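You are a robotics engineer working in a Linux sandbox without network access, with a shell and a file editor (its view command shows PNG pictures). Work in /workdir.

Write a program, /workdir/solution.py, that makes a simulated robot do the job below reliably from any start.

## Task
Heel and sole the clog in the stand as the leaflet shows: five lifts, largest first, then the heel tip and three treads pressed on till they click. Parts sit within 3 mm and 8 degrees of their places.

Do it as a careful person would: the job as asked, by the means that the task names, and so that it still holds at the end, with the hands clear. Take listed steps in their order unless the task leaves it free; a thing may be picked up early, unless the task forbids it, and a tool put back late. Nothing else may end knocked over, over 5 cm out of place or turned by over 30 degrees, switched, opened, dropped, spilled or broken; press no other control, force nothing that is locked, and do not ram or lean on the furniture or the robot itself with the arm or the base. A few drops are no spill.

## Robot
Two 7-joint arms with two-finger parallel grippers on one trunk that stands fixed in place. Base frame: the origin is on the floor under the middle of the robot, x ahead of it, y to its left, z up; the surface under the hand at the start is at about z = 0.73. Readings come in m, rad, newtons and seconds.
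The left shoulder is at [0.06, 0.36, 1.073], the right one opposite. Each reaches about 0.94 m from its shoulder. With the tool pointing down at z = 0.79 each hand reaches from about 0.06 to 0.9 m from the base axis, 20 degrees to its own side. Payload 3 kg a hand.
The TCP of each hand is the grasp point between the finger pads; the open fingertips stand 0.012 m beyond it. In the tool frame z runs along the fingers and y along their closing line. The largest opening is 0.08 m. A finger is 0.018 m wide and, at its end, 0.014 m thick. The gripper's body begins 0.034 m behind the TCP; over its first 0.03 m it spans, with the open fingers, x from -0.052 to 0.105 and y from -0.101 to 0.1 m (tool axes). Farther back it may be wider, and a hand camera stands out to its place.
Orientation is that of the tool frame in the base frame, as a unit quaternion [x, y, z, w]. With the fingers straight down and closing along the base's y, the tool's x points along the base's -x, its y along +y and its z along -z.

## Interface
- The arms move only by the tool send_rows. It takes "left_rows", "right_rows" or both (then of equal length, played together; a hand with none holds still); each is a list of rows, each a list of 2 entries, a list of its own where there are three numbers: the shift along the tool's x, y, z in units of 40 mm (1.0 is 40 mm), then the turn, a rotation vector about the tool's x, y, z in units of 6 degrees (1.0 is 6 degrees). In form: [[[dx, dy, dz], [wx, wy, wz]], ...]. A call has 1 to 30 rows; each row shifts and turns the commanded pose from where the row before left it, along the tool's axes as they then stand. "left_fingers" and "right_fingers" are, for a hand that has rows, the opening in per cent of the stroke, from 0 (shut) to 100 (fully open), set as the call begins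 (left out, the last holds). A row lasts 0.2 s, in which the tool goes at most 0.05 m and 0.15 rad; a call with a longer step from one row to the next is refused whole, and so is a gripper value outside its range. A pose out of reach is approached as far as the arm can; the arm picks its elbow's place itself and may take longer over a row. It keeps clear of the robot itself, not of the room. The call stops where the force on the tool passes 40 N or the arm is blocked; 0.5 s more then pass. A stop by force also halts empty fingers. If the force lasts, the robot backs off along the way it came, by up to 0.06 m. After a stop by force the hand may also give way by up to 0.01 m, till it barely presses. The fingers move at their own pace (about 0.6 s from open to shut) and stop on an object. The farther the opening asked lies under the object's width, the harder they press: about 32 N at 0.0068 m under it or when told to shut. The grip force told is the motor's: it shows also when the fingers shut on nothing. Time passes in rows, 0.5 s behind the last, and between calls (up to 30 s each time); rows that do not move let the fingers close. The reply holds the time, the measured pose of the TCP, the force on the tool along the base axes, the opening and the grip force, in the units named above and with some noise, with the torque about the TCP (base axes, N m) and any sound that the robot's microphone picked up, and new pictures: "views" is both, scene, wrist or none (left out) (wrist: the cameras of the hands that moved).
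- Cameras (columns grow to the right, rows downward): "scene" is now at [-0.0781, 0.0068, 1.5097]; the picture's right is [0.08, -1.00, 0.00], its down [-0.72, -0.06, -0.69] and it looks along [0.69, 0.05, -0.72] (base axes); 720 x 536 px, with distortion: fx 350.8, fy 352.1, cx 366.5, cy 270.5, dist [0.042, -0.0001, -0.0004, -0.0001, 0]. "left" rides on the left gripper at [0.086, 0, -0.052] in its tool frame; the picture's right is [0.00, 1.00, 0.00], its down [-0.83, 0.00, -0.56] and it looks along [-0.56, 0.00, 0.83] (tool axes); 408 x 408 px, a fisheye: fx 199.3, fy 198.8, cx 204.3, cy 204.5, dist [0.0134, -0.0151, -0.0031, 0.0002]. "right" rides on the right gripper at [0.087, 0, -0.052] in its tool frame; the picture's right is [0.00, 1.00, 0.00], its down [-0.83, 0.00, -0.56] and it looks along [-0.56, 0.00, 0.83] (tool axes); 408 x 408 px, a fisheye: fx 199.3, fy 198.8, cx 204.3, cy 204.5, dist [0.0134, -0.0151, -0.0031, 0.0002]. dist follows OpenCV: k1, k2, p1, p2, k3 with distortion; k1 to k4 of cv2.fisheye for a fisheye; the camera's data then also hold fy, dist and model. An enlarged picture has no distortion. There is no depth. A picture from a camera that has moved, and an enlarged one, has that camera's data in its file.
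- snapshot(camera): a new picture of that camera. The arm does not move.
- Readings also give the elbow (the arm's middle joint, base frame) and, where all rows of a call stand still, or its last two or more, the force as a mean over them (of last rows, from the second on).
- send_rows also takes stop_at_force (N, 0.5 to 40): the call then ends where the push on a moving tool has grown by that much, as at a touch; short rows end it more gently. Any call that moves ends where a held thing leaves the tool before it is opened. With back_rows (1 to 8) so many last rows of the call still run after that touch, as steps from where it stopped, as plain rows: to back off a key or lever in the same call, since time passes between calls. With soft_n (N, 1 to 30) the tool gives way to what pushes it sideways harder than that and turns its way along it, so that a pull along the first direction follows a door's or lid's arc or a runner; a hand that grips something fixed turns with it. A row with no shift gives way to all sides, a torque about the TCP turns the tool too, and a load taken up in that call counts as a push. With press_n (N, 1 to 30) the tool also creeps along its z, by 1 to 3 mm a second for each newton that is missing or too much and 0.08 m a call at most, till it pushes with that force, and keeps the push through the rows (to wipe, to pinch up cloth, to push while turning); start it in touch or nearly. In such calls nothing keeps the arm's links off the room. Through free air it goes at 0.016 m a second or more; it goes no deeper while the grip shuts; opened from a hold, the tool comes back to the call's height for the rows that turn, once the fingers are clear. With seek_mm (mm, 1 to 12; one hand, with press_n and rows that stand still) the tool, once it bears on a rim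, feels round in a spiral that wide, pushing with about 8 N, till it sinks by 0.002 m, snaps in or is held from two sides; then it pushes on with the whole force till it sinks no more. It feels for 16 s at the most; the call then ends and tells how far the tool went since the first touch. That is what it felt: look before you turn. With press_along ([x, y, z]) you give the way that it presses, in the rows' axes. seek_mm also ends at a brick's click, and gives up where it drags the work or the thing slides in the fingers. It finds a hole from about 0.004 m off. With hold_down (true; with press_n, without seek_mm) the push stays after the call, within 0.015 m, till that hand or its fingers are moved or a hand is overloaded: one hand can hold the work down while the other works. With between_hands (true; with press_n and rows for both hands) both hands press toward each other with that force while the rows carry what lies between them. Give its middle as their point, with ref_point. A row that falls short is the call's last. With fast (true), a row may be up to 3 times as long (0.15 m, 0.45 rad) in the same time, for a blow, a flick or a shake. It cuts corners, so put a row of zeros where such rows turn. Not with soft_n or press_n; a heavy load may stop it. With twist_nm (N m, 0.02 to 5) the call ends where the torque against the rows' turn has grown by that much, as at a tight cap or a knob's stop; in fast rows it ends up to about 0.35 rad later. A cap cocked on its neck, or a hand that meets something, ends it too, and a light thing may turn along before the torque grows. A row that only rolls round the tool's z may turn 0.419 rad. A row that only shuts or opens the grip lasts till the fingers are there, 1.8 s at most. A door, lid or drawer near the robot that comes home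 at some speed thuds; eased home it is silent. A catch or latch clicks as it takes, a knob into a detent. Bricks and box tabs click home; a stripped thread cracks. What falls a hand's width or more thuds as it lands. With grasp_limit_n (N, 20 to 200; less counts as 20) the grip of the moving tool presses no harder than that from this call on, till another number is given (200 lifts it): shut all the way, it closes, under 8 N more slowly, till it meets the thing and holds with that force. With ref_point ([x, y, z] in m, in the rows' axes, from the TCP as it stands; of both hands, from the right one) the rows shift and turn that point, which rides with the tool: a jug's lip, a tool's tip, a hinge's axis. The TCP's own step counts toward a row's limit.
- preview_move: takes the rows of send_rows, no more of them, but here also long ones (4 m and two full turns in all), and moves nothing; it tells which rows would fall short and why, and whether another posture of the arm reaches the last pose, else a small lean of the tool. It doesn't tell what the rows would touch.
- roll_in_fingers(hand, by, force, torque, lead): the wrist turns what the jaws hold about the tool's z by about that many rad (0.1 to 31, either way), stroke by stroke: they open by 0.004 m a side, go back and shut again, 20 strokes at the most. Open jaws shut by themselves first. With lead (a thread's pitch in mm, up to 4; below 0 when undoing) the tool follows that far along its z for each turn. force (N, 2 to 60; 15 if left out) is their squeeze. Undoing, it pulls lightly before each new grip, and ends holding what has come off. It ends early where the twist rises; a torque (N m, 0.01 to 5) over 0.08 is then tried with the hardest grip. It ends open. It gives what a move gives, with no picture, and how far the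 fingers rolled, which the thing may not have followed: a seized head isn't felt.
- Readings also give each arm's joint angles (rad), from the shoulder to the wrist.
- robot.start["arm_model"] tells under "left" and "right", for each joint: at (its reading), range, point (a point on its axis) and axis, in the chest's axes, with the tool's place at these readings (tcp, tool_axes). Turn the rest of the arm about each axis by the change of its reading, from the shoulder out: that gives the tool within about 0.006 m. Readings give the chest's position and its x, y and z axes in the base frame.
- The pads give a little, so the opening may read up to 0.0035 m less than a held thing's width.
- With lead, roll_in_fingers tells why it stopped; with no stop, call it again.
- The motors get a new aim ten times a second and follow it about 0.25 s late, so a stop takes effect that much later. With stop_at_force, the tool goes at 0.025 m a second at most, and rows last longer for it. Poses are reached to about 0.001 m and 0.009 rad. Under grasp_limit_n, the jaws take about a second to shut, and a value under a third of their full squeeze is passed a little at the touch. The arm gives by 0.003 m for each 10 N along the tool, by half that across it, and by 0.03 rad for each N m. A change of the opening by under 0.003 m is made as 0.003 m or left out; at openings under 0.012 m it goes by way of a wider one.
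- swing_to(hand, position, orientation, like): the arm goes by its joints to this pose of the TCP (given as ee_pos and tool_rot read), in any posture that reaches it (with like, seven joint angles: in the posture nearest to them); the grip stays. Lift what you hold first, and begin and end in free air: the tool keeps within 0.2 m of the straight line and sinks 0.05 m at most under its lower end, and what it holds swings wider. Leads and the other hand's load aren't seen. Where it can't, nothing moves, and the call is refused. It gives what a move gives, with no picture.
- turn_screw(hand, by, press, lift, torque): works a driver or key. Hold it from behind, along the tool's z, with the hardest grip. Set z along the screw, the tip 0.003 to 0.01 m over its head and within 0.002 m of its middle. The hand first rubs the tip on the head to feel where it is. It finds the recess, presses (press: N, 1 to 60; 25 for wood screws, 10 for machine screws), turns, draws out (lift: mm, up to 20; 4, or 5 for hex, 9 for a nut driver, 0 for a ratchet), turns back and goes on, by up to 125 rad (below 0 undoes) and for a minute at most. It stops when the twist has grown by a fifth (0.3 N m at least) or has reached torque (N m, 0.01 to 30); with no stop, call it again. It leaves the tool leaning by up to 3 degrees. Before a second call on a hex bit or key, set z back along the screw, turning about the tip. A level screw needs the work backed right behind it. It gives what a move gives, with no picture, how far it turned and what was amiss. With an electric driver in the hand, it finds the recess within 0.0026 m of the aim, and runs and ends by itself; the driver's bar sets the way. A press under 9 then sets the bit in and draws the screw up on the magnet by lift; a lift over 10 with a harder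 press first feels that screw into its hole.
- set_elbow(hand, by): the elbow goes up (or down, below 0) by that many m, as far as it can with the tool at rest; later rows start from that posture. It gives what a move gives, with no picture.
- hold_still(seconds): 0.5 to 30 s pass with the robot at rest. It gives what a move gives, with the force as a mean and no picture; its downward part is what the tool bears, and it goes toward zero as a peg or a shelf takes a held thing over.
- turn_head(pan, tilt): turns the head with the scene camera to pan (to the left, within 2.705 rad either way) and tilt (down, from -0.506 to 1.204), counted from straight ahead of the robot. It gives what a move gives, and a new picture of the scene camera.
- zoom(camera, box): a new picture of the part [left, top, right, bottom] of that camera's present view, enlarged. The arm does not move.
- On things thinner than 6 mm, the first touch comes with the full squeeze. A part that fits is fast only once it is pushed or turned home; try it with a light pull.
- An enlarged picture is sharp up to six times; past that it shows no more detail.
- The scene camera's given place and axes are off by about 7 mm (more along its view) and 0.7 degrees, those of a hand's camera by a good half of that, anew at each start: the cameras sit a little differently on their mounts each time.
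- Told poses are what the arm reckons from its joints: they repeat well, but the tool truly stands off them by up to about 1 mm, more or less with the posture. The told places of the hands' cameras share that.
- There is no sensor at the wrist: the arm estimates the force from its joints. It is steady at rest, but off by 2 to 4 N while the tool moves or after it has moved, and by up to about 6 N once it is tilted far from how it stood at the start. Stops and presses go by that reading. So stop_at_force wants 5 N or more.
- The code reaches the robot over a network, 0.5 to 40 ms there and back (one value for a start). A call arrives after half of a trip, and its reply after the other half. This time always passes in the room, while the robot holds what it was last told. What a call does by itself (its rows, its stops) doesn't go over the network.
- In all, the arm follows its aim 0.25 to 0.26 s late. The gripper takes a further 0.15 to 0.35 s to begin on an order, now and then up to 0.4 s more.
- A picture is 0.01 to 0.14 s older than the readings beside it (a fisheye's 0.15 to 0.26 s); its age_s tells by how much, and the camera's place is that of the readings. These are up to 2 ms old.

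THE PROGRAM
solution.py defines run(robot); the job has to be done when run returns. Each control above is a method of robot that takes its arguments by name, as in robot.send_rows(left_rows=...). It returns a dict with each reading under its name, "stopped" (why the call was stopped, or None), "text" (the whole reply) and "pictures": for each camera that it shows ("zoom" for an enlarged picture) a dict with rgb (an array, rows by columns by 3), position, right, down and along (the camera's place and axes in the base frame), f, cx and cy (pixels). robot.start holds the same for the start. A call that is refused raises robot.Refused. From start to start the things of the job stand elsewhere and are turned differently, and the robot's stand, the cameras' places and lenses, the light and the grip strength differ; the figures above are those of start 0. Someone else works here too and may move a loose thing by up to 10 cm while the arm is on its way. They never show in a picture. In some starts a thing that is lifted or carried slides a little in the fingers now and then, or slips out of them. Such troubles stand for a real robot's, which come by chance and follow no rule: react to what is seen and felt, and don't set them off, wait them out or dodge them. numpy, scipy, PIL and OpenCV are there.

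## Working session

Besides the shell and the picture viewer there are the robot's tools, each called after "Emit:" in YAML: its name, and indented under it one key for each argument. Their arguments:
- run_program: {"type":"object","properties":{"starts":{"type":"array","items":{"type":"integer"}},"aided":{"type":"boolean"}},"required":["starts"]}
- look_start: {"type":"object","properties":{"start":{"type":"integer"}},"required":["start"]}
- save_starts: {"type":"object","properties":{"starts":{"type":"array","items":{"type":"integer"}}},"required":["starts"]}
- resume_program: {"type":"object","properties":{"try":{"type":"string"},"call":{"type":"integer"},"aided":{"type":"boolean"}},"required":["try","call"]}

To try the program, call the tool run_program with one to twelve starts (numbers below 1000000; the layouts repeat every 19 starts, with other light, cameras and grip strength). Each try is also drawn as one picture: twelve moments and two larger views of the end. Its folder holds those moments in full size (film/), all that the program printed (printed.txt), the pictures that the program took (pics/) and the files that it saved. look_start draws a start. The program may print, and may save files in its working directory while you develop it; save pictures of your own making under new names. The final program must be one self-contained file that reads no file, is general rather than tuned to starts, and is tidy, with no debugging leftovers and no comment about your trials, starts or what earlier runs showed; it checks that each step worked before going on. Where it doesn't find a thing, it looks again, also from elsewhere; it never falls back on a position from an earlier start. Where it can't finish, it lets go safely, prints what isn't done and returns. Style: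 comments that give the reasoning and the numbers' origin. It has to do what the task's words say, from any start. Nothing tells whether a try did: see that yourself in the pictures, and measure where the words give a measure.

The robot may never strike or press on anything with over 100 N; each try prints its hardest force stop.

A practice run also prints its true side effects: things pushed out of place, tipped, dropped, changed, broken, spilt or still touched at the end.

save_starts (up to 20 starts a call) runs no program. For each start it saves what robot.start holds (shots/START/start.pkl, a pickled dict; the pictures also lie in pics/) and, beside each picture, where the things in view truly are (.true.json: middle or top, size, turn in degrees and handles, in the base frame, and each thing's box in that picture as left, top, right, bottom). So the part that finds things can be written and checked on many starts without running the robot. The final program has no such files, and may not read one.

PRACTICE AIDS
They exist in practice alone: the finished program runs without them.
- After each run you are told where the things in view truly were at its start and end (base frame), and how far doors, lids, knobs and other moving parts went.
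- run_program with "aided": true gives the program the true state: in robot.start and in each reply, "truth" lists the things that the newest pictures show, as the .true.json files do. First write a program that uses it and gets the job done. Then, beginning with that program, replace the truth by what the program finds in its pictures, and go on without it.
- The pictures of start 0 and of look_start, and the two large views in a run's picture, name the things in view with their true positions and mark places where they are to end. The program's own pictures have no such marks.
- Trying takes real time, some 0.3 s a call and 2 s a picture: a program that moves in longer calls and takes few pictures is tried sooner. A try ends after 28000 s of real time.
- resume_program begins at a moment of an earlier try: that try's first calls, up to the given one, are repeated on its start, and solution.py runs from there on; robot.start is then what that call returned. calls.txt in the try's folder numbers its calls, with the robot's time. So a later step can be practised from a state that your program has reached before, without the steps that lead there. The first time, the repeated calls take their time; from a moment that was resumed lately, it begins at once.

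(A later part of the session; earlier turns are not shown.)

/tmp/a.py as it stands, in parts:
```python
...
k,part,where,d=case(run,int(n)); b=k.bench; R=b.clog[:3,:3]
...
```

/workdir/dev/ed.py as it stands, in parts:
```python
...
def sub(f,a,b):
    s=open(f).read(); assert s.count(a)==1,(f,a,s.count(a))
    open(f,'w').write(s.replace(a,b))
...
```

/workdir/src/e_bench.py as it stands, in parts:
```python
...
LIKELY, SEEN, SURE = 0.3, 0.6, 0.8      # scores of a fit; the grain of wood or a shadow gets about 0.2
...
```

```bash
cd /workdir; ls; ls dev; wc -l src/*.py; cat dev/build.sh; cat dev/ed.py
```

```text
__pycache__
dev
pics
runs
shots
solution.py
src
start0
base.py
batch.py
brief.py
build.sh
calls.py
e1.py
e2.py
e3.py
e4.py
e5.py
e6.py
e7.py
e8.py
e9.py
ed.py
g1.py
g2.py
g3.py
g4.py
g5.py
g6.py
g7.py
g8.py
geo.py
heads.py
joints.py
lib.py
log.py
mont.py
prep.py
rec.py
res.py
solution_036.py
solution_042.py
solution_048.py
src_025
src_027
src_035
src_042
src_048
story.py
sum.py
t1.py
t10.py
t11.py
t12.py
t13.py
t14.py
t15.py
t16.py
t17.py
t18.py
t19.py
t2.py
t20.py
t21.py
t22.py
t23.py
t24.py
t25.py
t26.py
t27.py
t28.py
t29.py
t3.py
t30.py
t31.py
t32.py
t33.py
t34.py
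t35.py
t36.py
t4.py
t40.py
t41.py
t42.py
t43.py
t44.py
t45.py
t46.py
t47.py
t48.py
t49.py
t5.py
t50.py
t51.py
t52.py
t53.py
t54.py
t55.py
t56.py
t57.py
t58.py
t59.py
t6.py
t60.py
t61.py
t62.py
t63.py
t64.py
t65.py
t66.py
t67.py
t68.py
t69.py
t7.py
t70.py
t8.py
t9.py
truth.json
why.py
why2.py
x1.py
x10.py
x11.py
x2.py
x3.py
x4.py
x5.py
x6.py
x7.py
x8.py
x9.py
   133 src/a_geometry.py
   290 src/b_shapes.py
   375 src/c_vision.py
   181 src/d_arm.py
   393 src/e_bench.py
   680 src/f_job.py
  2052 total
#!/bin/bash
# usage: dev/build.sh [final | extra files...]
cd /workdir
if [ "$1" = final ]; then cat src/*.py | grep -v 'DBG(' > solution.py; else cat src/*.py "$@" dev/rec.py > solution.py; fi
python3 -m py_compile solution.py && wc -l solution.py
V='/workdir/src/c_vision.py'; J='/workdir/src/f_job.py'; A='/workdir/src/d_arm.py'; B='/workdir/src/e_bench.py'; S='/workdir/src/b_shapes.py'; G='/workdir/src/a_geometry.py'
def sub(f,a,b):
    s=open(f).read(); assert s.count(a)==1,(f,a,s.count(a))
    open(f,'w').write(s.replace(a,b))
def between(f,a,b,new):
    s=open(f).read(); assert s.count(a)==1,(f,a,s.count(a)); i=s.index(a); j=s.index(b,i+1) if b else len(s)
    open(f,'w').write(s[:i]+new+s[j:])
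```

```bash
cd /workdir; cat src/f_job.py
```

```text
# ---------------------------------------------------------------------------------------------
# The job
# ---------------------------------------------------------------------------------------------

TRAVEL_Z = TABLE_Z + 160            # a carried part then clears the finished heel by 40 mm
TIP_GAP = 2.5                       # the fingertips stay this far above a part's underside
RELEASE = 8.0                       # the fingers open by this much to let go
EMPTY = 25.0                        # jaws that shut to less hold no part: squeezed, a tread is 27 mm
MEETING = (400, 0, TABLE_Z + 300)   # where the two hands meet, clear of clogs and leaflet
APPROACH = 22.0                     # from this far off, the fingers close in on a part
OBLIQUE, DETOUR = 15, 30            # costs of a grip that isn't square, and of having to grip anew


def raised(matrix, by):
    return pose(z=by) @ matrix


def short_of(where, stance, by):
    """A tool pose on the straight way to a stance on a part's face or edge."""
    if is_steep(stance):
        return where @ stance @ pose(z=-by)
    return where @ pose(z=-by * np.sign(stance[2, 2])) @ stance


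def upside_down(grip):
    return grip[2, 2] > 0


def holds(steep):
    """How the pads can lie on a part's rim, seen from a tool that points at its underside.

    Each is (cost, half the length of rim that they bear on, the tool's pose)."""
    if steep:
        for lean, aside in itertools.product((60, 75, 90, 105, -60, -75, -90, -105), (0, -4, 4)):
            yield abs(aside), 9.0, pose(z=aside - THICK / 2, about_y=lean) @ pose(z=-3)
        return
    for lean in (0, 10, -10, 20, -20, 30, 40, 50):
        # Only the lowest 4 mm of a pad bear well on a part; when it leans, that is one of its corners.
        pad = apply(pose(about_y=lean), filled((-9, 9), (0, 0), (0, FINGER_TIP), (0.5, 1, 0.5)))
        lowest = pad[:, 2].max()
        bearing = pad[pad[:, 2] > lowest - 4, 0]
        middle = (bearing.min() + bearing.max()) / 2
        yield 0.6 * abs(lean), np.ptp(bearing) / 2, pose(-middle, 0, -lowest - TIP_GAP, about_y=lean)


@functools.cache
def grips(part, steep=False):
    """Ways to take a part: (cost, whether square, the tool's pose in its frame, width between the jaws).

    Only square grips will do to mount it. Where there is no room for one, any grip that friction
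    holds will do to bring it into the open."""
    ways = [(2 * index, hand_down(x, 0, 0, yaw)) for index, (x, yaw) in enumerate(part.grips)]
    ways += [(OBLIQUE + abs(aside), hand_down(*part.centroid, yaw) @ pose(x=aside))
             for yaw in range(0, 360, 5) for aside in (0, -5, 5, -10, 10)]
    result = []
    for (extra, half, hold), (cost, frame) in itertools.product(holds(steep), ways):
        rim, outward = apply(inverse(frame), part.rim), part.outward @ frame[:3, :3]
        between = np.flatnonzero(abs(rim[:, 0]) < half)
        touched = between[[rim[between, 1].argmin(), rim[between, 1].argmax()]]
        # Where the edge of a pad bears on a slanting side, it tends to squeeze the part out.
        slant = np.max(np.degrees(np.arcsin(abs(outward[touched, 0]))) * (abs(rim[touched, 0]) > half - 1.6))
        # Contacts that do not face each other turn it.
        (x, y, _), (other_x, other_y, _) = rim[touched]
        skew = np.degrees(np.arctan(abs((x - other_x) / (y - other_y))))
        if slant < 22:
            square = cost < OBLIQUE
            result.append((cost + extra + (slant + skew / 4) * (not square), square,
                           frame @ pose(y=(y + other_y) / 2) @ hold, np.ptp(rim[abs(rim[:, 0]) < 11, 1])))
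    return result


def is_square(part, grip):
    return not upside_down(grip) and any(
        abs(wrap(yaw_of(grip) - yaw)) < 6 and np.hypot(grip[0, 3] - x, grip[1, 3]) < 8 for x, yaw in part.grips)


def beside(tool):
    """The pose from which the camera sees, past the held part, the posts that it is to go on."""
    return at_height(pose(*-45 * unit(tool[:3, 0] * [1, 1, 0])) @ tool, TRAVEL_Z)


class Cobbler:
    """Works through the job with one arm at a time."""

    def __init__(self, robot):
        self.robot = robot
        self.arms = [Arm(robot, "left"), Arm(robot, "right")]
        self.arm = self.arms[0]                 # the one at work; the other is parked
        self.bench = Bench()
        self.grip = None                        # the tool's pose in the frame of the part it holds
        self.surveyed = False
        self.disturbed = None                   # where something went wrong, till it is looked at
        self.tried = []                         # tool poses in which the present part was gone for

    # -- getting about -------------------------------------------------------------------------

    def go(self, *poses, step=FAST):
        if not self.arm.move(*poses, step=step):
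            raise Trouble(self.arm.reading["stopped"])

    def rise(self):
        if self.arm.aim[2, 3] < TRAVEL_Z - 2:
            self.go(at_height(self.arm.aim, TRAVEL_Z))

    def travel(self, goal):
        self.rise()
        # Where the upper arm passes upright, joints 1 and 3 can wind up against each other till
        # one is at its limit. In that same posture they unwind with the tool nearly at rest.
        arm = self.arm
        if abs(arm.joints[2]) > 1.3:
            upright = at_height(arm.aim, TRAVEL_Z + 30)
            upright[:2, 3] = arm.shoulder[:2] + 455 * unit((arm.aim[:3, 3] - arm.shoulder)[:2])
            self.cross(upright)
            first, _, third, elbow, _, wrist, last = arm.joints
            arm.swing(upright, [first + third, 0.0, 0.0, elbow, 0.0, wrist, last])
            DBG('unwound','',(round(third,2),np.round(arm.joints,2)))
        self.cross(goal)

    def cross(self, goal):
        """Cross over to a pose. The hand draws back to turn if it lacks the room or the reach."""
        arm, relief = self.arm, self.bench.clog is not None and self.bench.relief()
        for back in (pose(x=-distance) for distance in (0, 80, 160)):
            route = [back @ arm.aim] + arm.turning_path(back @ arm.aim, back @ goal) + [goal]
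            if not relief or all(relief.clash(tool, STROKE) == 0 and arm.stretch(tool) < 712 for tool in route[1:-2]):
                break
        self.go(*route)

    def park(self):
        """Draw the hand back in front of its shoulder, out of the other's way and of the head's view."""
        self.travel(hand_down(380, 480 * self.arm.outward, TABLE_Z + 270, 180))

    def use(self, arm):
        if arm is not self.arm:
            self.park()
            self.arm = arm

    def overlook(self, place, z=TRAVEL_Z, heading=None):
        """Bring a hand camera as nearly over a place as can be. False if none gets there."""
        relief, blockers, options = self.bench.relief(), self.bench.blockers(), []
        ring = circle(place + THICK * UP, 25, np.arange(0, 360, 30))[0]
        for arm, yaw, back, lean in itertools.product(self.arms, range(0, 360, 30), (80, 40, 0), (0, 20)):
            tool = hand_down(*place[:2], z, yaw) @ pose(x=-back, about_y=lean)
            turn = arm.twist(tool) - arm.twist(arm.aim) if heading is None else 5 * wrap(yaw - heading)
            cost = abs(turn) / 10 - back / 2 + lean + arm.stretch(tool) / 8 + 15 * (arm is not self.arm)
            if arm.reaches(tool) and arm.stretch(tool) < 712:
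                veiled = heading is None and hidden((tool @ arm.mount)[:3, 3], ring, blockers).mean()
                options.append((cost + 150 * veiled, arm, tool))
        for _, arm, tool in sorted(options, key=lambda option: option[0]):
            if relief.clash(tool, STROKE, ROOMY) == 0:
                self.use(arm)
                self.travel(tool)
                return True
        return False

    # -- looking -------------------------------------------------------------------------------

    def find_mat(self):
        for self.arm in self.arms:
            self.park()
        for pan, tilt in ((0.0, 0.8), (0.5, 0.8), (-0.5, 0.8), (0.0, 0.5), (0.0, 1.1)):
            view = View(self.robot.turn_head(pan=pan, tilt=tilt)["pictures"]["scene"])
            mat, score = find_mat(view)
            # Teal on wood gets about 0.3, and a fifth of that in dull light; bare wood gets nothing.
            if score > 0.01 and view.sees(apply(mat, MAT.rim)).all():
                return mat
        raise Trouble("the mat is not to be seen")

    def tour(self, arm, shift):
        """Views of an arm's half of the mat: an overview, two from the front, two from behind the clog."""
        self.use(arm)
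        views = []
        for x, y, z, yaw in ((-60, 60, 1040, 180), (-150, 130, 950, 180), (-150, 360, 950, 180),
                             (-10, 360, 950, 0), (-10, 110, 950, 0)):
            tool = self.bench.mat @ hand_down(x + shift, arm.outward * (y + shift), z - self.bench.mat[2, 3], yaw)
            while arm.stretch(tool) > 695:
                tool = pose(*5 * unit((arm.shoulder - tool[:3, 3]) * [1, 1, 0])) @ tool
            if arm.reaches(tool):
                self.travel(tool)
                views.append(arm.look())
        find_pads(arm, views)
        return views

    def survey(self, shift):
        """Calibrate both hand cameras and find everything afresh. Returns the views."""
        bench, self.surveyed = self.bench, False
        if bench.clog is None:                  # only the clog on it proves that it is the mat
            bench.mat = self.find_mat()
        right, left = (self.tour(arm, shift) for arm in self.arms[::-1])
        if not (bench.find_clog(self.arms[0], left) or bench.find_clog(self.arms[1], right)):
            bench.clog = None
            return []
        for arm, views in ((self.arms[1], right), (self.arms[0], left)):
            bench.clog, _ = calibrate(arm, views, bench.clog, bench.stacked())
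        bench.chart(left[:1] + right[:1], left + right)
        self.surveyed = True
        return left + right

    def all_round(self, place, z):
        """Bring a hand camera to four sides of a place, with a pause at each."""
        for heading in (180, 270, 0, 90):
            if self.overlook(place + 80 * pose(yaw=heading)[:3, 0], z, heading):
                yield

    def look_round(self, place):
        """Look at the bench round a place. Returns the views."""
        views = []
        for _ in self.all_round(place, TRAVEL_Z + 60):
            views.append(self.arm.look())
            self.bench.note_bare(views[-1])
        self.bench.find_parts(views, place, 190)
        return views

    def searches(self, part):
        """Search ever more widely for a part, with a pause after each search."""
        bench = self.bench
        place, self.disturbed = self.disturbed, None
        if self.surveyed and place is None and part in bench.loose:
            place = bench.loose[part][:3, 3]
            yield
        if self.surveyed and place is not None:
            yield from self.search_in(self.look_round(place), part, place, 190)
        for shift in (0, 40, -40):
            if views := self.survey(shift):
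                yield from self.search_in(views, part, bench.mat[:3, 3], np.inf)

    def search_in(self, views, part, centre, radius):
        """Parts that lie flat are already noted; the rarer ways to lie take longer to find."""
        yield
        for find in (self.bench.find_fallen, self.bench.find_on_edge):
            find(part, views, centre, radius)
            yield

    def inspect(self, near):
        """See from close by what lies at a place. Returns how well each part fits it."""
        bench, fits, views = self.bench, {}, []
        window = apply(near, box((-38, 38), (-38, 38), (THICK / 2,)))
        from_all_round = (self.arm.look_at(window, 5) for _ in self.all_round(near[:3, 3], TRAVEL_Z))
        if is_steep(near):
            views = list(from_all_round)
        elif self.overlook(near[:3, 3]):
            views = [self.arm.look_at(window, 0)]
        if views:
            fits = bench.identify(views, near, 12)
            found = max(fits, key=lambda candidate: fits[candidate][1]); DBG('inspect',self.wanted.name,{p.name:round(f[1],2) for p,f in fits.items() if f[1]>.25},fits[found][0],views[-1],found)
        for part, (where, score) in fits.items():
            # One view tells only to 5 mm how high a part lies that has fallen on something.
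            top = apply(where, part.solid.corners)[:, 2].max()
            if self.tried and score > SEEN and top > bench.mat[2, 3] + THICK + 2:
                views += from_all_round
                fits[part] = fit(part, where, views, PROPPED, bench.blockers(), (5.0, 3.0, 2.0, 1.2))[0], score
                DBG('refined',part.name,difference(where,fits[part][0]).round(1),fits[part][0],views[-1],part)
        bench.forget(near)
        if any(score > SEEN for _, score in fits.values()):
            bench.confirm(fits)
        return fits

    def locate(self, part):
        """The pose of a loose part, as just seen from close by."""
        bench = self.bench
        self.wanted = part; DBG('locate',part.name,'')
        for _ in self.searches(part):
            for _ in range(8):
                if part in bench.loose:
                    fits = self.inspect(bench.loose[part])
                    if part in fits and bench.loose.get(part) is fits[part][0]:
                        return bench.loose[part]
        raise NotFound("it is not to be seen")

    def find_posts(self, part):
        """Measure anew where the clog is, as this arm sees it in this posture, round a part's posts."""
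        bench, arm = self.bench, self.arm
        window = box(part.seat[0, 3] + np.array([-32, 32]), (-36, 36), (part.seat[2, 3], PIN_TOP))
        view = arm.look_at(apply(bench.clog, window), 0)
        blockers = bench.stacked() + [(part.solid, view.tool @ inverse(self.grip), 2.0)]
        clog, score = max((fit(CLOG, bench.clog, [view], (2, 2, 0.4, 0.1, 0.1, 0.5), blockers, reaches)
                           for reaches in ((3.0, 2.0, 1.2, 0.8), (8.0, 5.0, 3.0, 2.0, 1.2, 0.8))), key=score_of)
        DBG('posts',part.name,(difference(bench.clog,clog).round(2),round(score,2)),clog,view,CLOG)
        self.surveyed = score > 0.5
        if self.surveyed:
            bench.clog = clog
        return self.surveyed

    def measure_grip(self, part, widely=True):
        """See how the part really sits in the fingers. False if that is not clear."""
        arm = self.arm
        view = arm.look_at(apply(arm.tool @ inverse(self.grip), part.solid.corners), 9)
        if arm.opening < EMPTY:
            raise Trouble("it is not in the fingers")
        grip, score = fit_held(part, view, self.grip, widely)
        DBG('grip',part.name,(difference(inverse(self.grip),inverse(grip)).round(2),round(score,2),round(arm.opening,1)),view.tool@inverse(grip),view,part)
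        if score > SEEN:
            self.grip = grip
        return score > SEEN

    # -- picking up and setting down -----------------------------------------------------------
< truncated lines 298-381 >
...se=True)
                if gain(way) > 0 and any(relief.depth(foot + far * way, TIGHT) < 3 for far in (15, 30))]
        # With the jaws open, one finger does it and the hand stands well to one side.
        for far, aside, way, lean, side, yaw in itertools.product(
                (40, 27), (0, 14, -14), ways, (0, 10, -10, 20, -20, 35), (0, 1, -1), range(0, 360, 5)):
            opening, back = STROKE * abs(side), np.max((middle - corners) @ way) + 20 - 5 * abs(side)
            behind = middle + aside * np.cross(UP, way) - back * way
            tip = hand_down(*behind[:2], foot[:, 2].min() + TIP_GAP, yaw, lean)
            start = tip @ pose(9 * np.sign(lean), side * (opening / 2 + 7), -FINGER_TIP)
            # The lowest edge of the fingertip has to lead, and to meet the part well below its top.
            if lean * (way @ start[:3, 0]) > 12:
                continue
            limit = itself.depth((tip[:3, 3] + (far - 6) * way)[None], CLOSE) - 4
            stroke = [pose(*share * far * way) @ start for share in (0, 1, 0.33, 0.67)]
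            if all(relief.clash(tool, opening, TIGHT) < limit for tool in stroke):
                rise = max(relief.clash(tool, opening, TIGHT) for tool in stroke)
                stroke = [raised(tool, rise) for tool in stroke]
                yield from ((arm, opening, *stroke[:2]) for arm in self.arms
                            if itself.clash(stroke[0], opening, TIGHT) == 0
                            and all(relief.admits(arm, tool) for tool in stroke))

    def shove(self, part, where):
        """Push a part out of a tight place, in a way that has not been tried yet."""
        for arm, opening, start, end in self.shoves(part, where):
            if all(apart(end, earlier)[0] > 10 for earlier in self.tried):
                DBG('shove',part.name,(arm.side,opening,round(yaw_of(start)),round(tilt_of(start)),start[:3,3].round(),(end-start)[:3,3].round()))
                self.tried.append(end)
                self.use(arm)
                arm.grip(opening)
                self.travel(at_height(start, TRAVEL_Z))
                if arm.feel(raised(start, 15), 5.0) and arm.feel(start, 2.0):
                    arm.feel(end, 3.0)
                DBG('shoved',part.name,((arm.tool-end)[:3,3].round(1),arm.reading[arm.side+'_ft_force']))
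                self.bench.forget(where)
                return self.rise()

    def pick(self, part):
        where = self.locate(part)
        for _, arm, grip, opening, aside in itertools.islice(self.plans(part, where), 10):
            stance = grip @ pose(y=aside)
            self.use(arm)
            arm.grip(opening)
            self.travel(at_height(short_of(where, stance, APPROACH), TRAVEL_Z))
            if arm.previews_well(where @ stance):
                break
        else:
            self.shove(part, where)
            raise Trouble("there was no room for the hand round it")
        DBG('plan',part.name,(arm.side,'cost',round(_),'yaw',round(yaw_of(grip)),'tilt',round(tilt_of(grip)),round(opening),aside,grip[:3,3].round(1)))
        self.tried.append(where @ stance)
        # A part that has fallen on the clog may hang on a post. Pulled sideways or lifted fast, it
        # would bind there and take the clog out of its stand.
        on_clog = apply(where, part.solid.corners)[:, 2].min() > self.bench.mat[2, 3] + 15
        held = self.seize(arm, part, where, stance, yielding=on_clog)
        self.grip = held @ pose(y=(inverse(held) @ grip)[1, 3])     # the jaws have centred it
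        self.bench.forget(where)
        self.go(raised(arm.aim, 20), step=2.0 if on_clog else FAST)
        self.rise()
        self.measure_grip(part)

    def turn_over(self, part):
        """Pass a part that lay upside down to the other hand, which takes it by its top."""
        giver, (taker,) = self.arm, (arm for arm in self.arms if arm is not self.arm)
        self.park()
        homes = [(arm, arm.aim, arm.joints) for arm in (giver, taker)]
        # The two pairs of fingers close across each other, and the cameras stand either side of upright.
        _, _, stance, width = min((way for way in grips(part) if abs(way[2][:3, 1] @ self.grip[:3, 1]) < 0.4),
                                  key=lambda way: way[0])
        x, y = stance[:2, 0] + self.grip[:2, 0]
        quarter = -90 * taker.outward
        where = pose(*MEETING, about_x=quarter) @ pose(yaw=quarter - np.degrees(np.arctan2(y, x)))
        try:
            taker.grip(width + 14)
            if not (giver.swing(where @ self.grip, giver.joints)
                    and taker.swing(short_of(where, stance, 70), taker.joints)):
                raise Trouble("the hands do not get together")
            self.measure_grip(part)
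            grip = self.seize(taker, part, giver.tool @ inverse(self.grip), stance)
            giver.grip(giver.opening + RELEASE + 2)
            self.arm, self.grip = taker, grip
        finally:
            if self.arm is giver:
                taker.grip(width + 14)
            for arm, home, joints in sorted(homes, key=lambda entry: entry[0] is self.arm):
                if tilt_of(arm.aim) > 10 and not (arm.move(arm.aim @ pose(z=-50)) and arm.swing(home, joints)):
                    arm.swing(home, joints)
        self.measure_grip(part)

    def let_go(self):
        self.arm.grip(self.arm.opening + RELEASE + 2)
        self.grip = None
        self.rise()

    def set_down(self, part):
        """Lay the held part flat in an open place, if possible so that it can be taken with a square grip."""
        arm, relief, grip = self.arm, self.bench.relief(), self.grip
        if is_steep(grip):
            # The hand cannot lie level. It leans by 40 degrees, and the part topples the rest of the way.
            across, _, along = grip[2, :3] * np.sign(grip[2, 0])
            grip = grip @ pose(about_y=40 - np.degrees(np.arctan2(across, -along)))
        heading = yaw_of(arm.tool @ inverse(grip))
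        side = TURN_OVER if upside_down(grip) else np.eye(4)
        dip = -apply(side @ grip @ inverse(self.grip), part.solid.corners)[:, 2].min()
        places = self.bench.free_places(arm.tool[:3, 3])
        for limit, place, turn in itertools.product((DETOUR, np.inf), places, (0, 45, -45, 90, -90)):
            where = pose(*place, yaw=heading + turn) @ side
            tool = raised(where @ grip, dip)
            if relief.admits(arm, tool) and (rise := relief.clash(tool, arm.opening + RELEASE)) < 15 \
                    and next(self.plans(part, where), [np.inf])[0] < limit:
                break
        else:
            raise Trouble("there is no free place to lay it")
        DBG('setdown',part.name,(place,turn,rise))
        self.travel(at_height(tool, TRAVEL_Z))
        if arm.feel(raised(tool, rise + 12), 5.0):
            arm.feel(raised(tool, rise), 1.5)
        if arm.opening < EMPTY:
            raise Trouble("it is not in the fingers")
        self.bench.confirm({part: (where, 1.0)})
        self.let_go()

    # -- mounting ------------------------------------------------------------------------------

    def mount(self, part, seek):
        """Put the held part on its posts and let go. False if its grip does not allow that."""
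        arm, bench, relief = self.arm, self.bench, self.bench.relief()
        over = (PIN_TOP if part in HEEL_PARTS else STUD_TOP) - part.seat[2, 3]

        def lifted(by):
            return raised(bench.clog @ part.seat @ self.grip, by)

        def goal():
            return self.seating(arm, part, self.grip, arm.opening, relief)

        def on_top():
            # The posts' tapered ends go 3.5 mm or more into a socket before they bind.
            return arm.tool[2, 3] > lifted(over - 2.2)[2, 3] and not arm.clicked

        if goal() is None:
            return False
        arm.clicked = False
        self.travel(beside(lifted(0)))
        if not (self.measure_grip(part) and self.find_posts(part)) or goal() is None:
            return False
        self.go(at_height(lifted(0), TRAVEL_Z), lifted(over + 8))
        if not self.measure_grip(part, widely=False):
            raise Trouble("it has shifted in the fingers")
        if (end := goal()) is None:
            return False
        self.go(lifted(over + 2.5))
        arm.settle(lifted(over + 2.5))
        arm.feel(lifted(over - 6), 1.2)
        DBG('touch',part.name,(difference(lifted(0),arm.tool).round(2),over,arm.clicked))
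        if on_top() and seek:
            arm.press(10, seek_mm=5)
            DBG('seek',part.name,(difference(lifted(0),arm.tool).round(2),arm.reading['text'][:300]))
        if on_top():
            raise Trouble("it sits on top of its posts")
        if part.is_lift:
            arm.feel(at_height(arm.aim, end[2, 3] + 0.5), 3.0)
        else:
            arm.press_till_click()
        DBG('down',part.name,(difference(lifted(0),arm.tool).round(2),arm.clicked,arm.reading[arm.side+'_ft_force']))
        if arm.opening < EMPTY:
            raise Trouble("it is not in the fingers")
        self.let_go()
        return True

    def seen_on_seat(self, part):
        """How far the part is off its place on the clog (six numbers); None if it is not there.

        The hand has to be over it, so that the camera looks at a slant: from straight above, the
        lift below looks just the same."""
        seat = self.bench.clog @ part.seat
        view = self.arm.look_at(apply(seat, part.solid.corners), 12)
        fits = [fit(part, raised(seat, z), [view], (1, 1, 2, 2, 2, 3), reaches=reaches)
                for z in (0, 3, 6, 10, 15) for reaches in ((1.2, 0.8, 0.8), (3.0, 2.0, 1.2, 0.8))]
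        where, score = max(fits, key=lambda result: result[1] - 0.01 * apart(seat, result[0])[0])
        DBG('seat',part.name,(difference(seat,where).round(2),round(score,2)),where,view,part)
        off = difference(seat, where)
        return off if score > SEEN and np.linalg.norm(off[:2]) < 3 and off[2] > -3 else None

    def fell_into_place(self, part):
        """Whether a part that has left the hand over its place is seen, and then felt, to lie there."""
        over_it = self.surveyed and np.linalg.norm((self.arm.tool - self.bench.clog @ part.seat)[:2, 3]) < 25
        return over_it and self.seen_on_seat(part) is not None and self.press_home(part)

    def press_home(self, part):
        """Press a part down with the fingertips; on a lift they stand either side of the pins.

        Returns whether they have stopped at the height of its top."""
        arm = self.arm
        seat = self.bench.clog @ part.seat
        stances = [seat @ hand_down(2 * (part in HEEL_PARTS), 0, THICK + FINGER_TIP, yaw) for yaw in (0, 180)]
        tool = min(stances, key=lambda stance: abs(arm.twist(stance)))
        arm.grip(14 if part.is_lift else 0)
        self.travel(at_height(tool, TRAVEL_Z))
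        if arm.feel(raised(tool, 15), 4.0):
            arm.feel(raised(tool, -1), 1.5)
        if part.is_lift:
            arm.press(10)
        else:
            arm.press_till_click()
        DBG('pressed',part.name,(difference(tool,arm.tool).round(2),arm.clicked))
        felt = abs(arm.tool[2, 3] - tool[2, 3]) < 3
        self.rise()
        arm.grip(60)
        return felt

    def secure(self, part):
        """Make sure that a part is home: by its click, or, for a lift, by where it lies."""
        for pressed in (False, True):
            off = self.seen_on_seat(part)
            # The task allows 3 mm and 8 degrees; the picture is good to a third of that.
            lies_well = off is not None and np.linalg.norm(off[:3]) < 2.2 and np.linalg.norm(off[3:]) < 5
            if self.arm.clicked or lies_well and (part.is_lift or pressed):
                return
            if pressed or off is None or not self.press_home(part):
                raise Trouble("it is not on its place")

    def recover(self):
        """After a mishap: keep what is still held, or else open the hand, and get clear."""
        arm = self.arm
        if self.grip is not None:
            arm.grip(0)
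            if arm.opening < EMPTY:
                self.grip = None
                DBG('LOST','',arm.tool[:3,3].round())
        if self.grip is None:
            self.disturbed = arm.tool[:3, 3]
            arm.grip(max(arm.opening + RELEASE, 40))
        self.rise()

    def deliver(self, part, mishaps):
        """Take the held part to the clog. False if it had to be laid down for a new grip instead."""
        if mishaps < 3 and upside_down(self.grip) and not is_steep(self.grip):
            self.turn_over(part)
        if mishaps < 3 and self.mount(part, seek=mishaps > 0):
            return True
        self.set_down(part)
        return False

    def fit_on(self, part):
        """Fetch a part and put it on, in as many tries as it reasonably takes."""
        self.tried, mishaps, upset = [], 0, False
        for arm in self.arms:
            arm.clicked = False
        for _ in range(16):
            try:
                if upset:                       # getting clear can bring a mishap of its own
                    self.recover()
                placed = upset and self.grip is None and mishaps < 4 and self.fell_into_place(part)
                upset = False
                if self.grip is None and not placed:
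                    self.pick(part)
                    mishaps = 0
                if placed or self.deliver(part, mishaps):
                    self.secure(part)
                    self.bench.mounted.append(part)
                    self.disturbed = None
                    return
            except NotFound:
                raise
            except Trouble as trouble:
                print(f"{part.name}: {trouble}; trying again")
                mishaps, upset = mishaps + 1, True
        raise Trouble("it could not be put on")

    def give_up(self, part):
        """Lay down a part that is still held: in a free place, or else on whatever is below it."""
        try:
            self.recover()
            if self.grip is not None:
                self.set_down(part)
        except Trouble:
            if self.grip is not None:
                self.arm.feel(at_height(self.arm.aim, TABLE_Z + FINGER_TIP + TIP_GAP), 3.0)
            self.let_go()
        self.disturbed = None

    def work(self):
        for part in PARTS:
            try:
                self.fit_on(part)
            except (Trouble, self.robot.Refused) as trouble:
                print(f"{part.name}: {trouble}")
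                self.give_up(part)
                if part.is_lift:                # all that follows has to wait for it
                    break
        self.park()


def run(robot):
    cobbler = Cobbler(robot)
    try:
        cobbler.work()
    except (Trouble, robot.Refused) as trouble:
        print("Stopped:", trouble)
    left = ", ".join(part.name for part in cobbler.bench.unmounted)
    print("Not done: " + left if left else "Done: all nine parts are on the clog.")
```

```bash
cd /workdir; python3 - <<'E'
import sys; sys.path.insert(0,'dev')
from ed import *
sub(J,'''        return off if score > SEEN and np.linalg.norm(off[:2]) < 3 and off[2] > -3 else None
''','''        near = np.linalg.norm(off[:2]) < (6 if part.is_lift else 3) and off[2] > -3
        return off if score > SEEN and near else None
''')
sub(J,'''            lies_well = off is not None and np.linalg.norm(off[:3]) < 2.2 and np.linalg.norm(off[3:]) < 5
''','''            # A lift that is level and was felt at its height has both pins in its holes.
            lies_well = off is not None and np.linalg.norm(off[3:]) < 5 and (
                np.linalg.norm(off[:3]) < 2.2 or part.is_lift and pressed)
''')
E
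sed -n 295,385p src/f_job.py; cat dev/x8.py; cat dev/batch.py
```

```text
        return score > SEEN

    # -- picking up and setting down -----------------------------------------------------------

    def seating(self, arm, part, grip, width, relief):
        """The tool's pose for letting go of a part on the clog; None if this grip won't do."""
        tool = self.bench.clog @ part.seat @ grip
        if tilt_of(tool) > 14 or not is_square(part, grip) or not (arm.reaches(tool) and arm.reaches(beside(tool))):
            return None
        # The palm meets the pins before the first lifts are down. They slide the rest of the way.
        rise = relief.clash(tool, width + RELEASE)
        return raised(tool, rise) if rise <= (PIN_TOP - THICK - part.seat[2, 3] if part.is_lift else 2.5) else None

    def plans(self, part, where):
        """The grasps that have room, best first: (cost, arm, grip, opening, shift along the jaws).

        With the jaws wider, the hand can stand to one side; they then draw the part to their middle."""
        relief = self.bench.relief(without=part)
        side = TURN_OVER if where[2, 2] < 0 else np.eye(4)
        ways = [(cost + DETOUR * (not square), square, side @ grip, width)
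                for cost, square, grip, width in grips(part, is_steep(where))]
        if is_steep(where):                     # then the hand has to come from above, not at its face
            ways = [(cost + tilt_of(where @ grip), square, grip, width)
                    for cost, square, grip, width in ways if (where @ grip)[2, 2] < -0.8]
        untried = sorted(((cost + abs(aside) / 2 + extra, *way, aside, margin) for cost, *way in ways
                          for aside in (0, -8, 8, -16, 16) for margin, extra in ((ROOMY, 0), (CLOSE, 12), (TIGHT, 70))),
                         key=lambda way: way[0])
        found = []
        for cost, square, grip, width, aside, margin in untried:
            # The cost of a way can only grow when it is tried, so no later one beats these.
            found.sort(key=lambda plan: plan[0])
            while found and found[0][0] <= cost:
                yield found.pop(0)
            stance, opening = grip @ pose(y=aside), width + 2 * abs(aside) + (11 if margin == ROOMY else 7)
            tool = where @ stance
            if opening > STROKE or not (arms := [arm for arm in self.arms if relief.admits(arm, tool)]):
                continue
            # About half the part's thickness must stay between the pads.
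            if (rise := relief.clash(tool, opening, margin, width)) > 3.0 \
                    or relief.clash(short_of(where, stance, APPROACH), opening, min(margin, CLOSE)) > 0:
                continue
            repeats = sum(np.all(np.less(apart(tool, earlier), (12, 25))) for earlier in self.tried)
            if repeats >= (1 if margin == TIGHT else 2):
                continue
            grip = inverse(where) @ raised(where @ grip, rise)
            cost += 3 * rise + 25 * repeats
            for arm in arms:
                detour = square and not upside_down(grip) and self.seating(arm, part, grip, width, relief) is None
                found.append((cost + DETOUR * detour + 3 * (arm is not self.arm)
                              + max(0, arm.stretch(tool) - 670) / 4, arm, grip, opening, aside))
        yield from sorted(found, key=lambda plan: plan[0])

    def seize(self, arm, part, where, stance, yielding=False):
        """Close in on a part and shut the fingers on it. Returns the tool's pose in its frame."""
        if not arm.feel(short_of(where, stance, APPROACH), 5.0):
            raise Trouble("the hand met something on its way")
        # A last look, for someone may have moved it meanwhile. Behind the heel it may not show.
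        corners, blockers, seen = apply(where, part.solid.corners), self.bench.blockers(), where
        view = arm.look_at(corners)
        if view.sees(corners, blockers).mean() > 0.3:
            seen, score = fit(part, where, [view], (3, 3, 1, 1.5, 1.5, 5), blockers)
            DBG('last',part.name,(difference(where,seen).round(2),round(score,2),round(view.sees(corners, blockers).mean(),2)),seen,view,part)
            if score < 0.5 or apart(where, seen)[0] > 5:
                raise Trouble("it has moved")
        level = pose(*(seen - where)[:3, 3]) @ where @ pose(yaw=difference(where, seen)[5])
        if not (arm.feel(short_of(level, stance, 14), 4.0) and arm.feel(level @ stance, 2.0)) \
                and apart(level @ stance, arm.tool)[0] > 3:
            raise Trouble("the fingers met something beside it")
        if yielding:
            arm.shut_yielding()
        else:
            arm.grip(0)
        if arm.opening < EMPTY:
            raise Trouble("the fingers shut on nothing")
        return inverse(seen) @ arm.tool

    def shoves(self, part, where):
        """Ways to push a part toward the open with a fingertip: (arm, opening, start, end)."""
        relief, itself = self.bench.relief(without=part), Relief(heights_of([(part.solid, where)]))
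        corners, middle = apply(where, part.solid.corners), apply(where, part.centroid + THICK / 2 * UP)
        foot = corners[corners[:, 2] < corners[:, 2].min() + 15]
        room = distances(relief.heights > self.bench.mat[2, 3] + 30)

        def gain(way):
            return np.diff(room[tuple(cells_of(np.array([middle, middle + 30 * way])).T)])[0]

        ways = [way for way in sorted(circle((0, 0, 0), 1, np.arange(0, 360, 15))[0], key=gain, reverse=True)
                if gain(way) > 0 and any(relief.depth(foot + far * way, TIGHT) < 3 for far in (15, 30))]
        # With the jaws open, one finger does it and the hand stands well to one side.
        for far, aside, way, lean, side, yaw in itertools.product(
                (40, 27), (0, 14, -14), ways, (0, 10, -10, 20, -20, 35), (0, 1, -1), range(0, 360, 5)):


# ---- dev: the fingers are opened right over the posts, to practise the recovery
_mount=Cobbler.mount; _dropped=set()
def _m(k,part,seek):
    b,arm=k.bench,k.arm
    if part.name not in _dropped and k.seating(arm,part,k.grip,arm.opening,b.relief()) is not None:
        _dropped.add(part.name)
        rng=np.random.default_rng(int(b.clog[0,3]*70+abs(b.clog[1,3])*130)+PARTS.index(part))
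        over=(PIN_TOP if part in HEEL_PARTS else STUD_TOP)-part.seat[2,3]
        lifted=lambda by: raised(b.clog@part.seat@k.grip,by)
        k.travel(beside(lifted(0))); k.measure_grip(part); k.find_posts(part)
        h=min(over+rng.choice([2,8,8,25,100]),TRAVEL_Z-lifted(0)[2,3]); d=rng.normal(0,rng.choice([0.3,1.5,4]),2)
        k.go(at_height(pose(*d)@lifted(0),TRAVEL_Z),pose(*d)@lifted(h))
        arm.grip(arm.opening+5)
        raise Trouble('TEST DROP h %.0f d %s'%(h-over,d.round(1)))
    return _mount(k,part,seek)
Cobbler.mount=_m
import sys,glob,re
for f in sorted(glob.glob(f'/workdir/runs/{sys.argv[1]}_start*/log.txt'),key=lambda f:int(re.search(r'start(\d+)',f)[1])):
    L=open(f).read().split('\n'); s=int(re.search(r'start(\d+)',f)[1])
    print('==',s,'layout',s%19,'snaps',sum('heard=snap' in l for l in L),'setdowns',sum('setdown' in l for l in L),'inspects',sum('] inspect' in l for l in L),'' if any('PRINT Done' in l for l in L) else 'NOT DONE')
    n=''
    for l in L:
        m=re.match(r' *(\[\d+\])',l); n=m[1] if m else n
        if l.startswith('PRINT') and 'Done' not in l or re.search('pressed|seek',l): print('   ',n,re.sub(r'stopped in row.*?: |; the commanded.*|; trying again|PRINT ','',l)[:150])
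```

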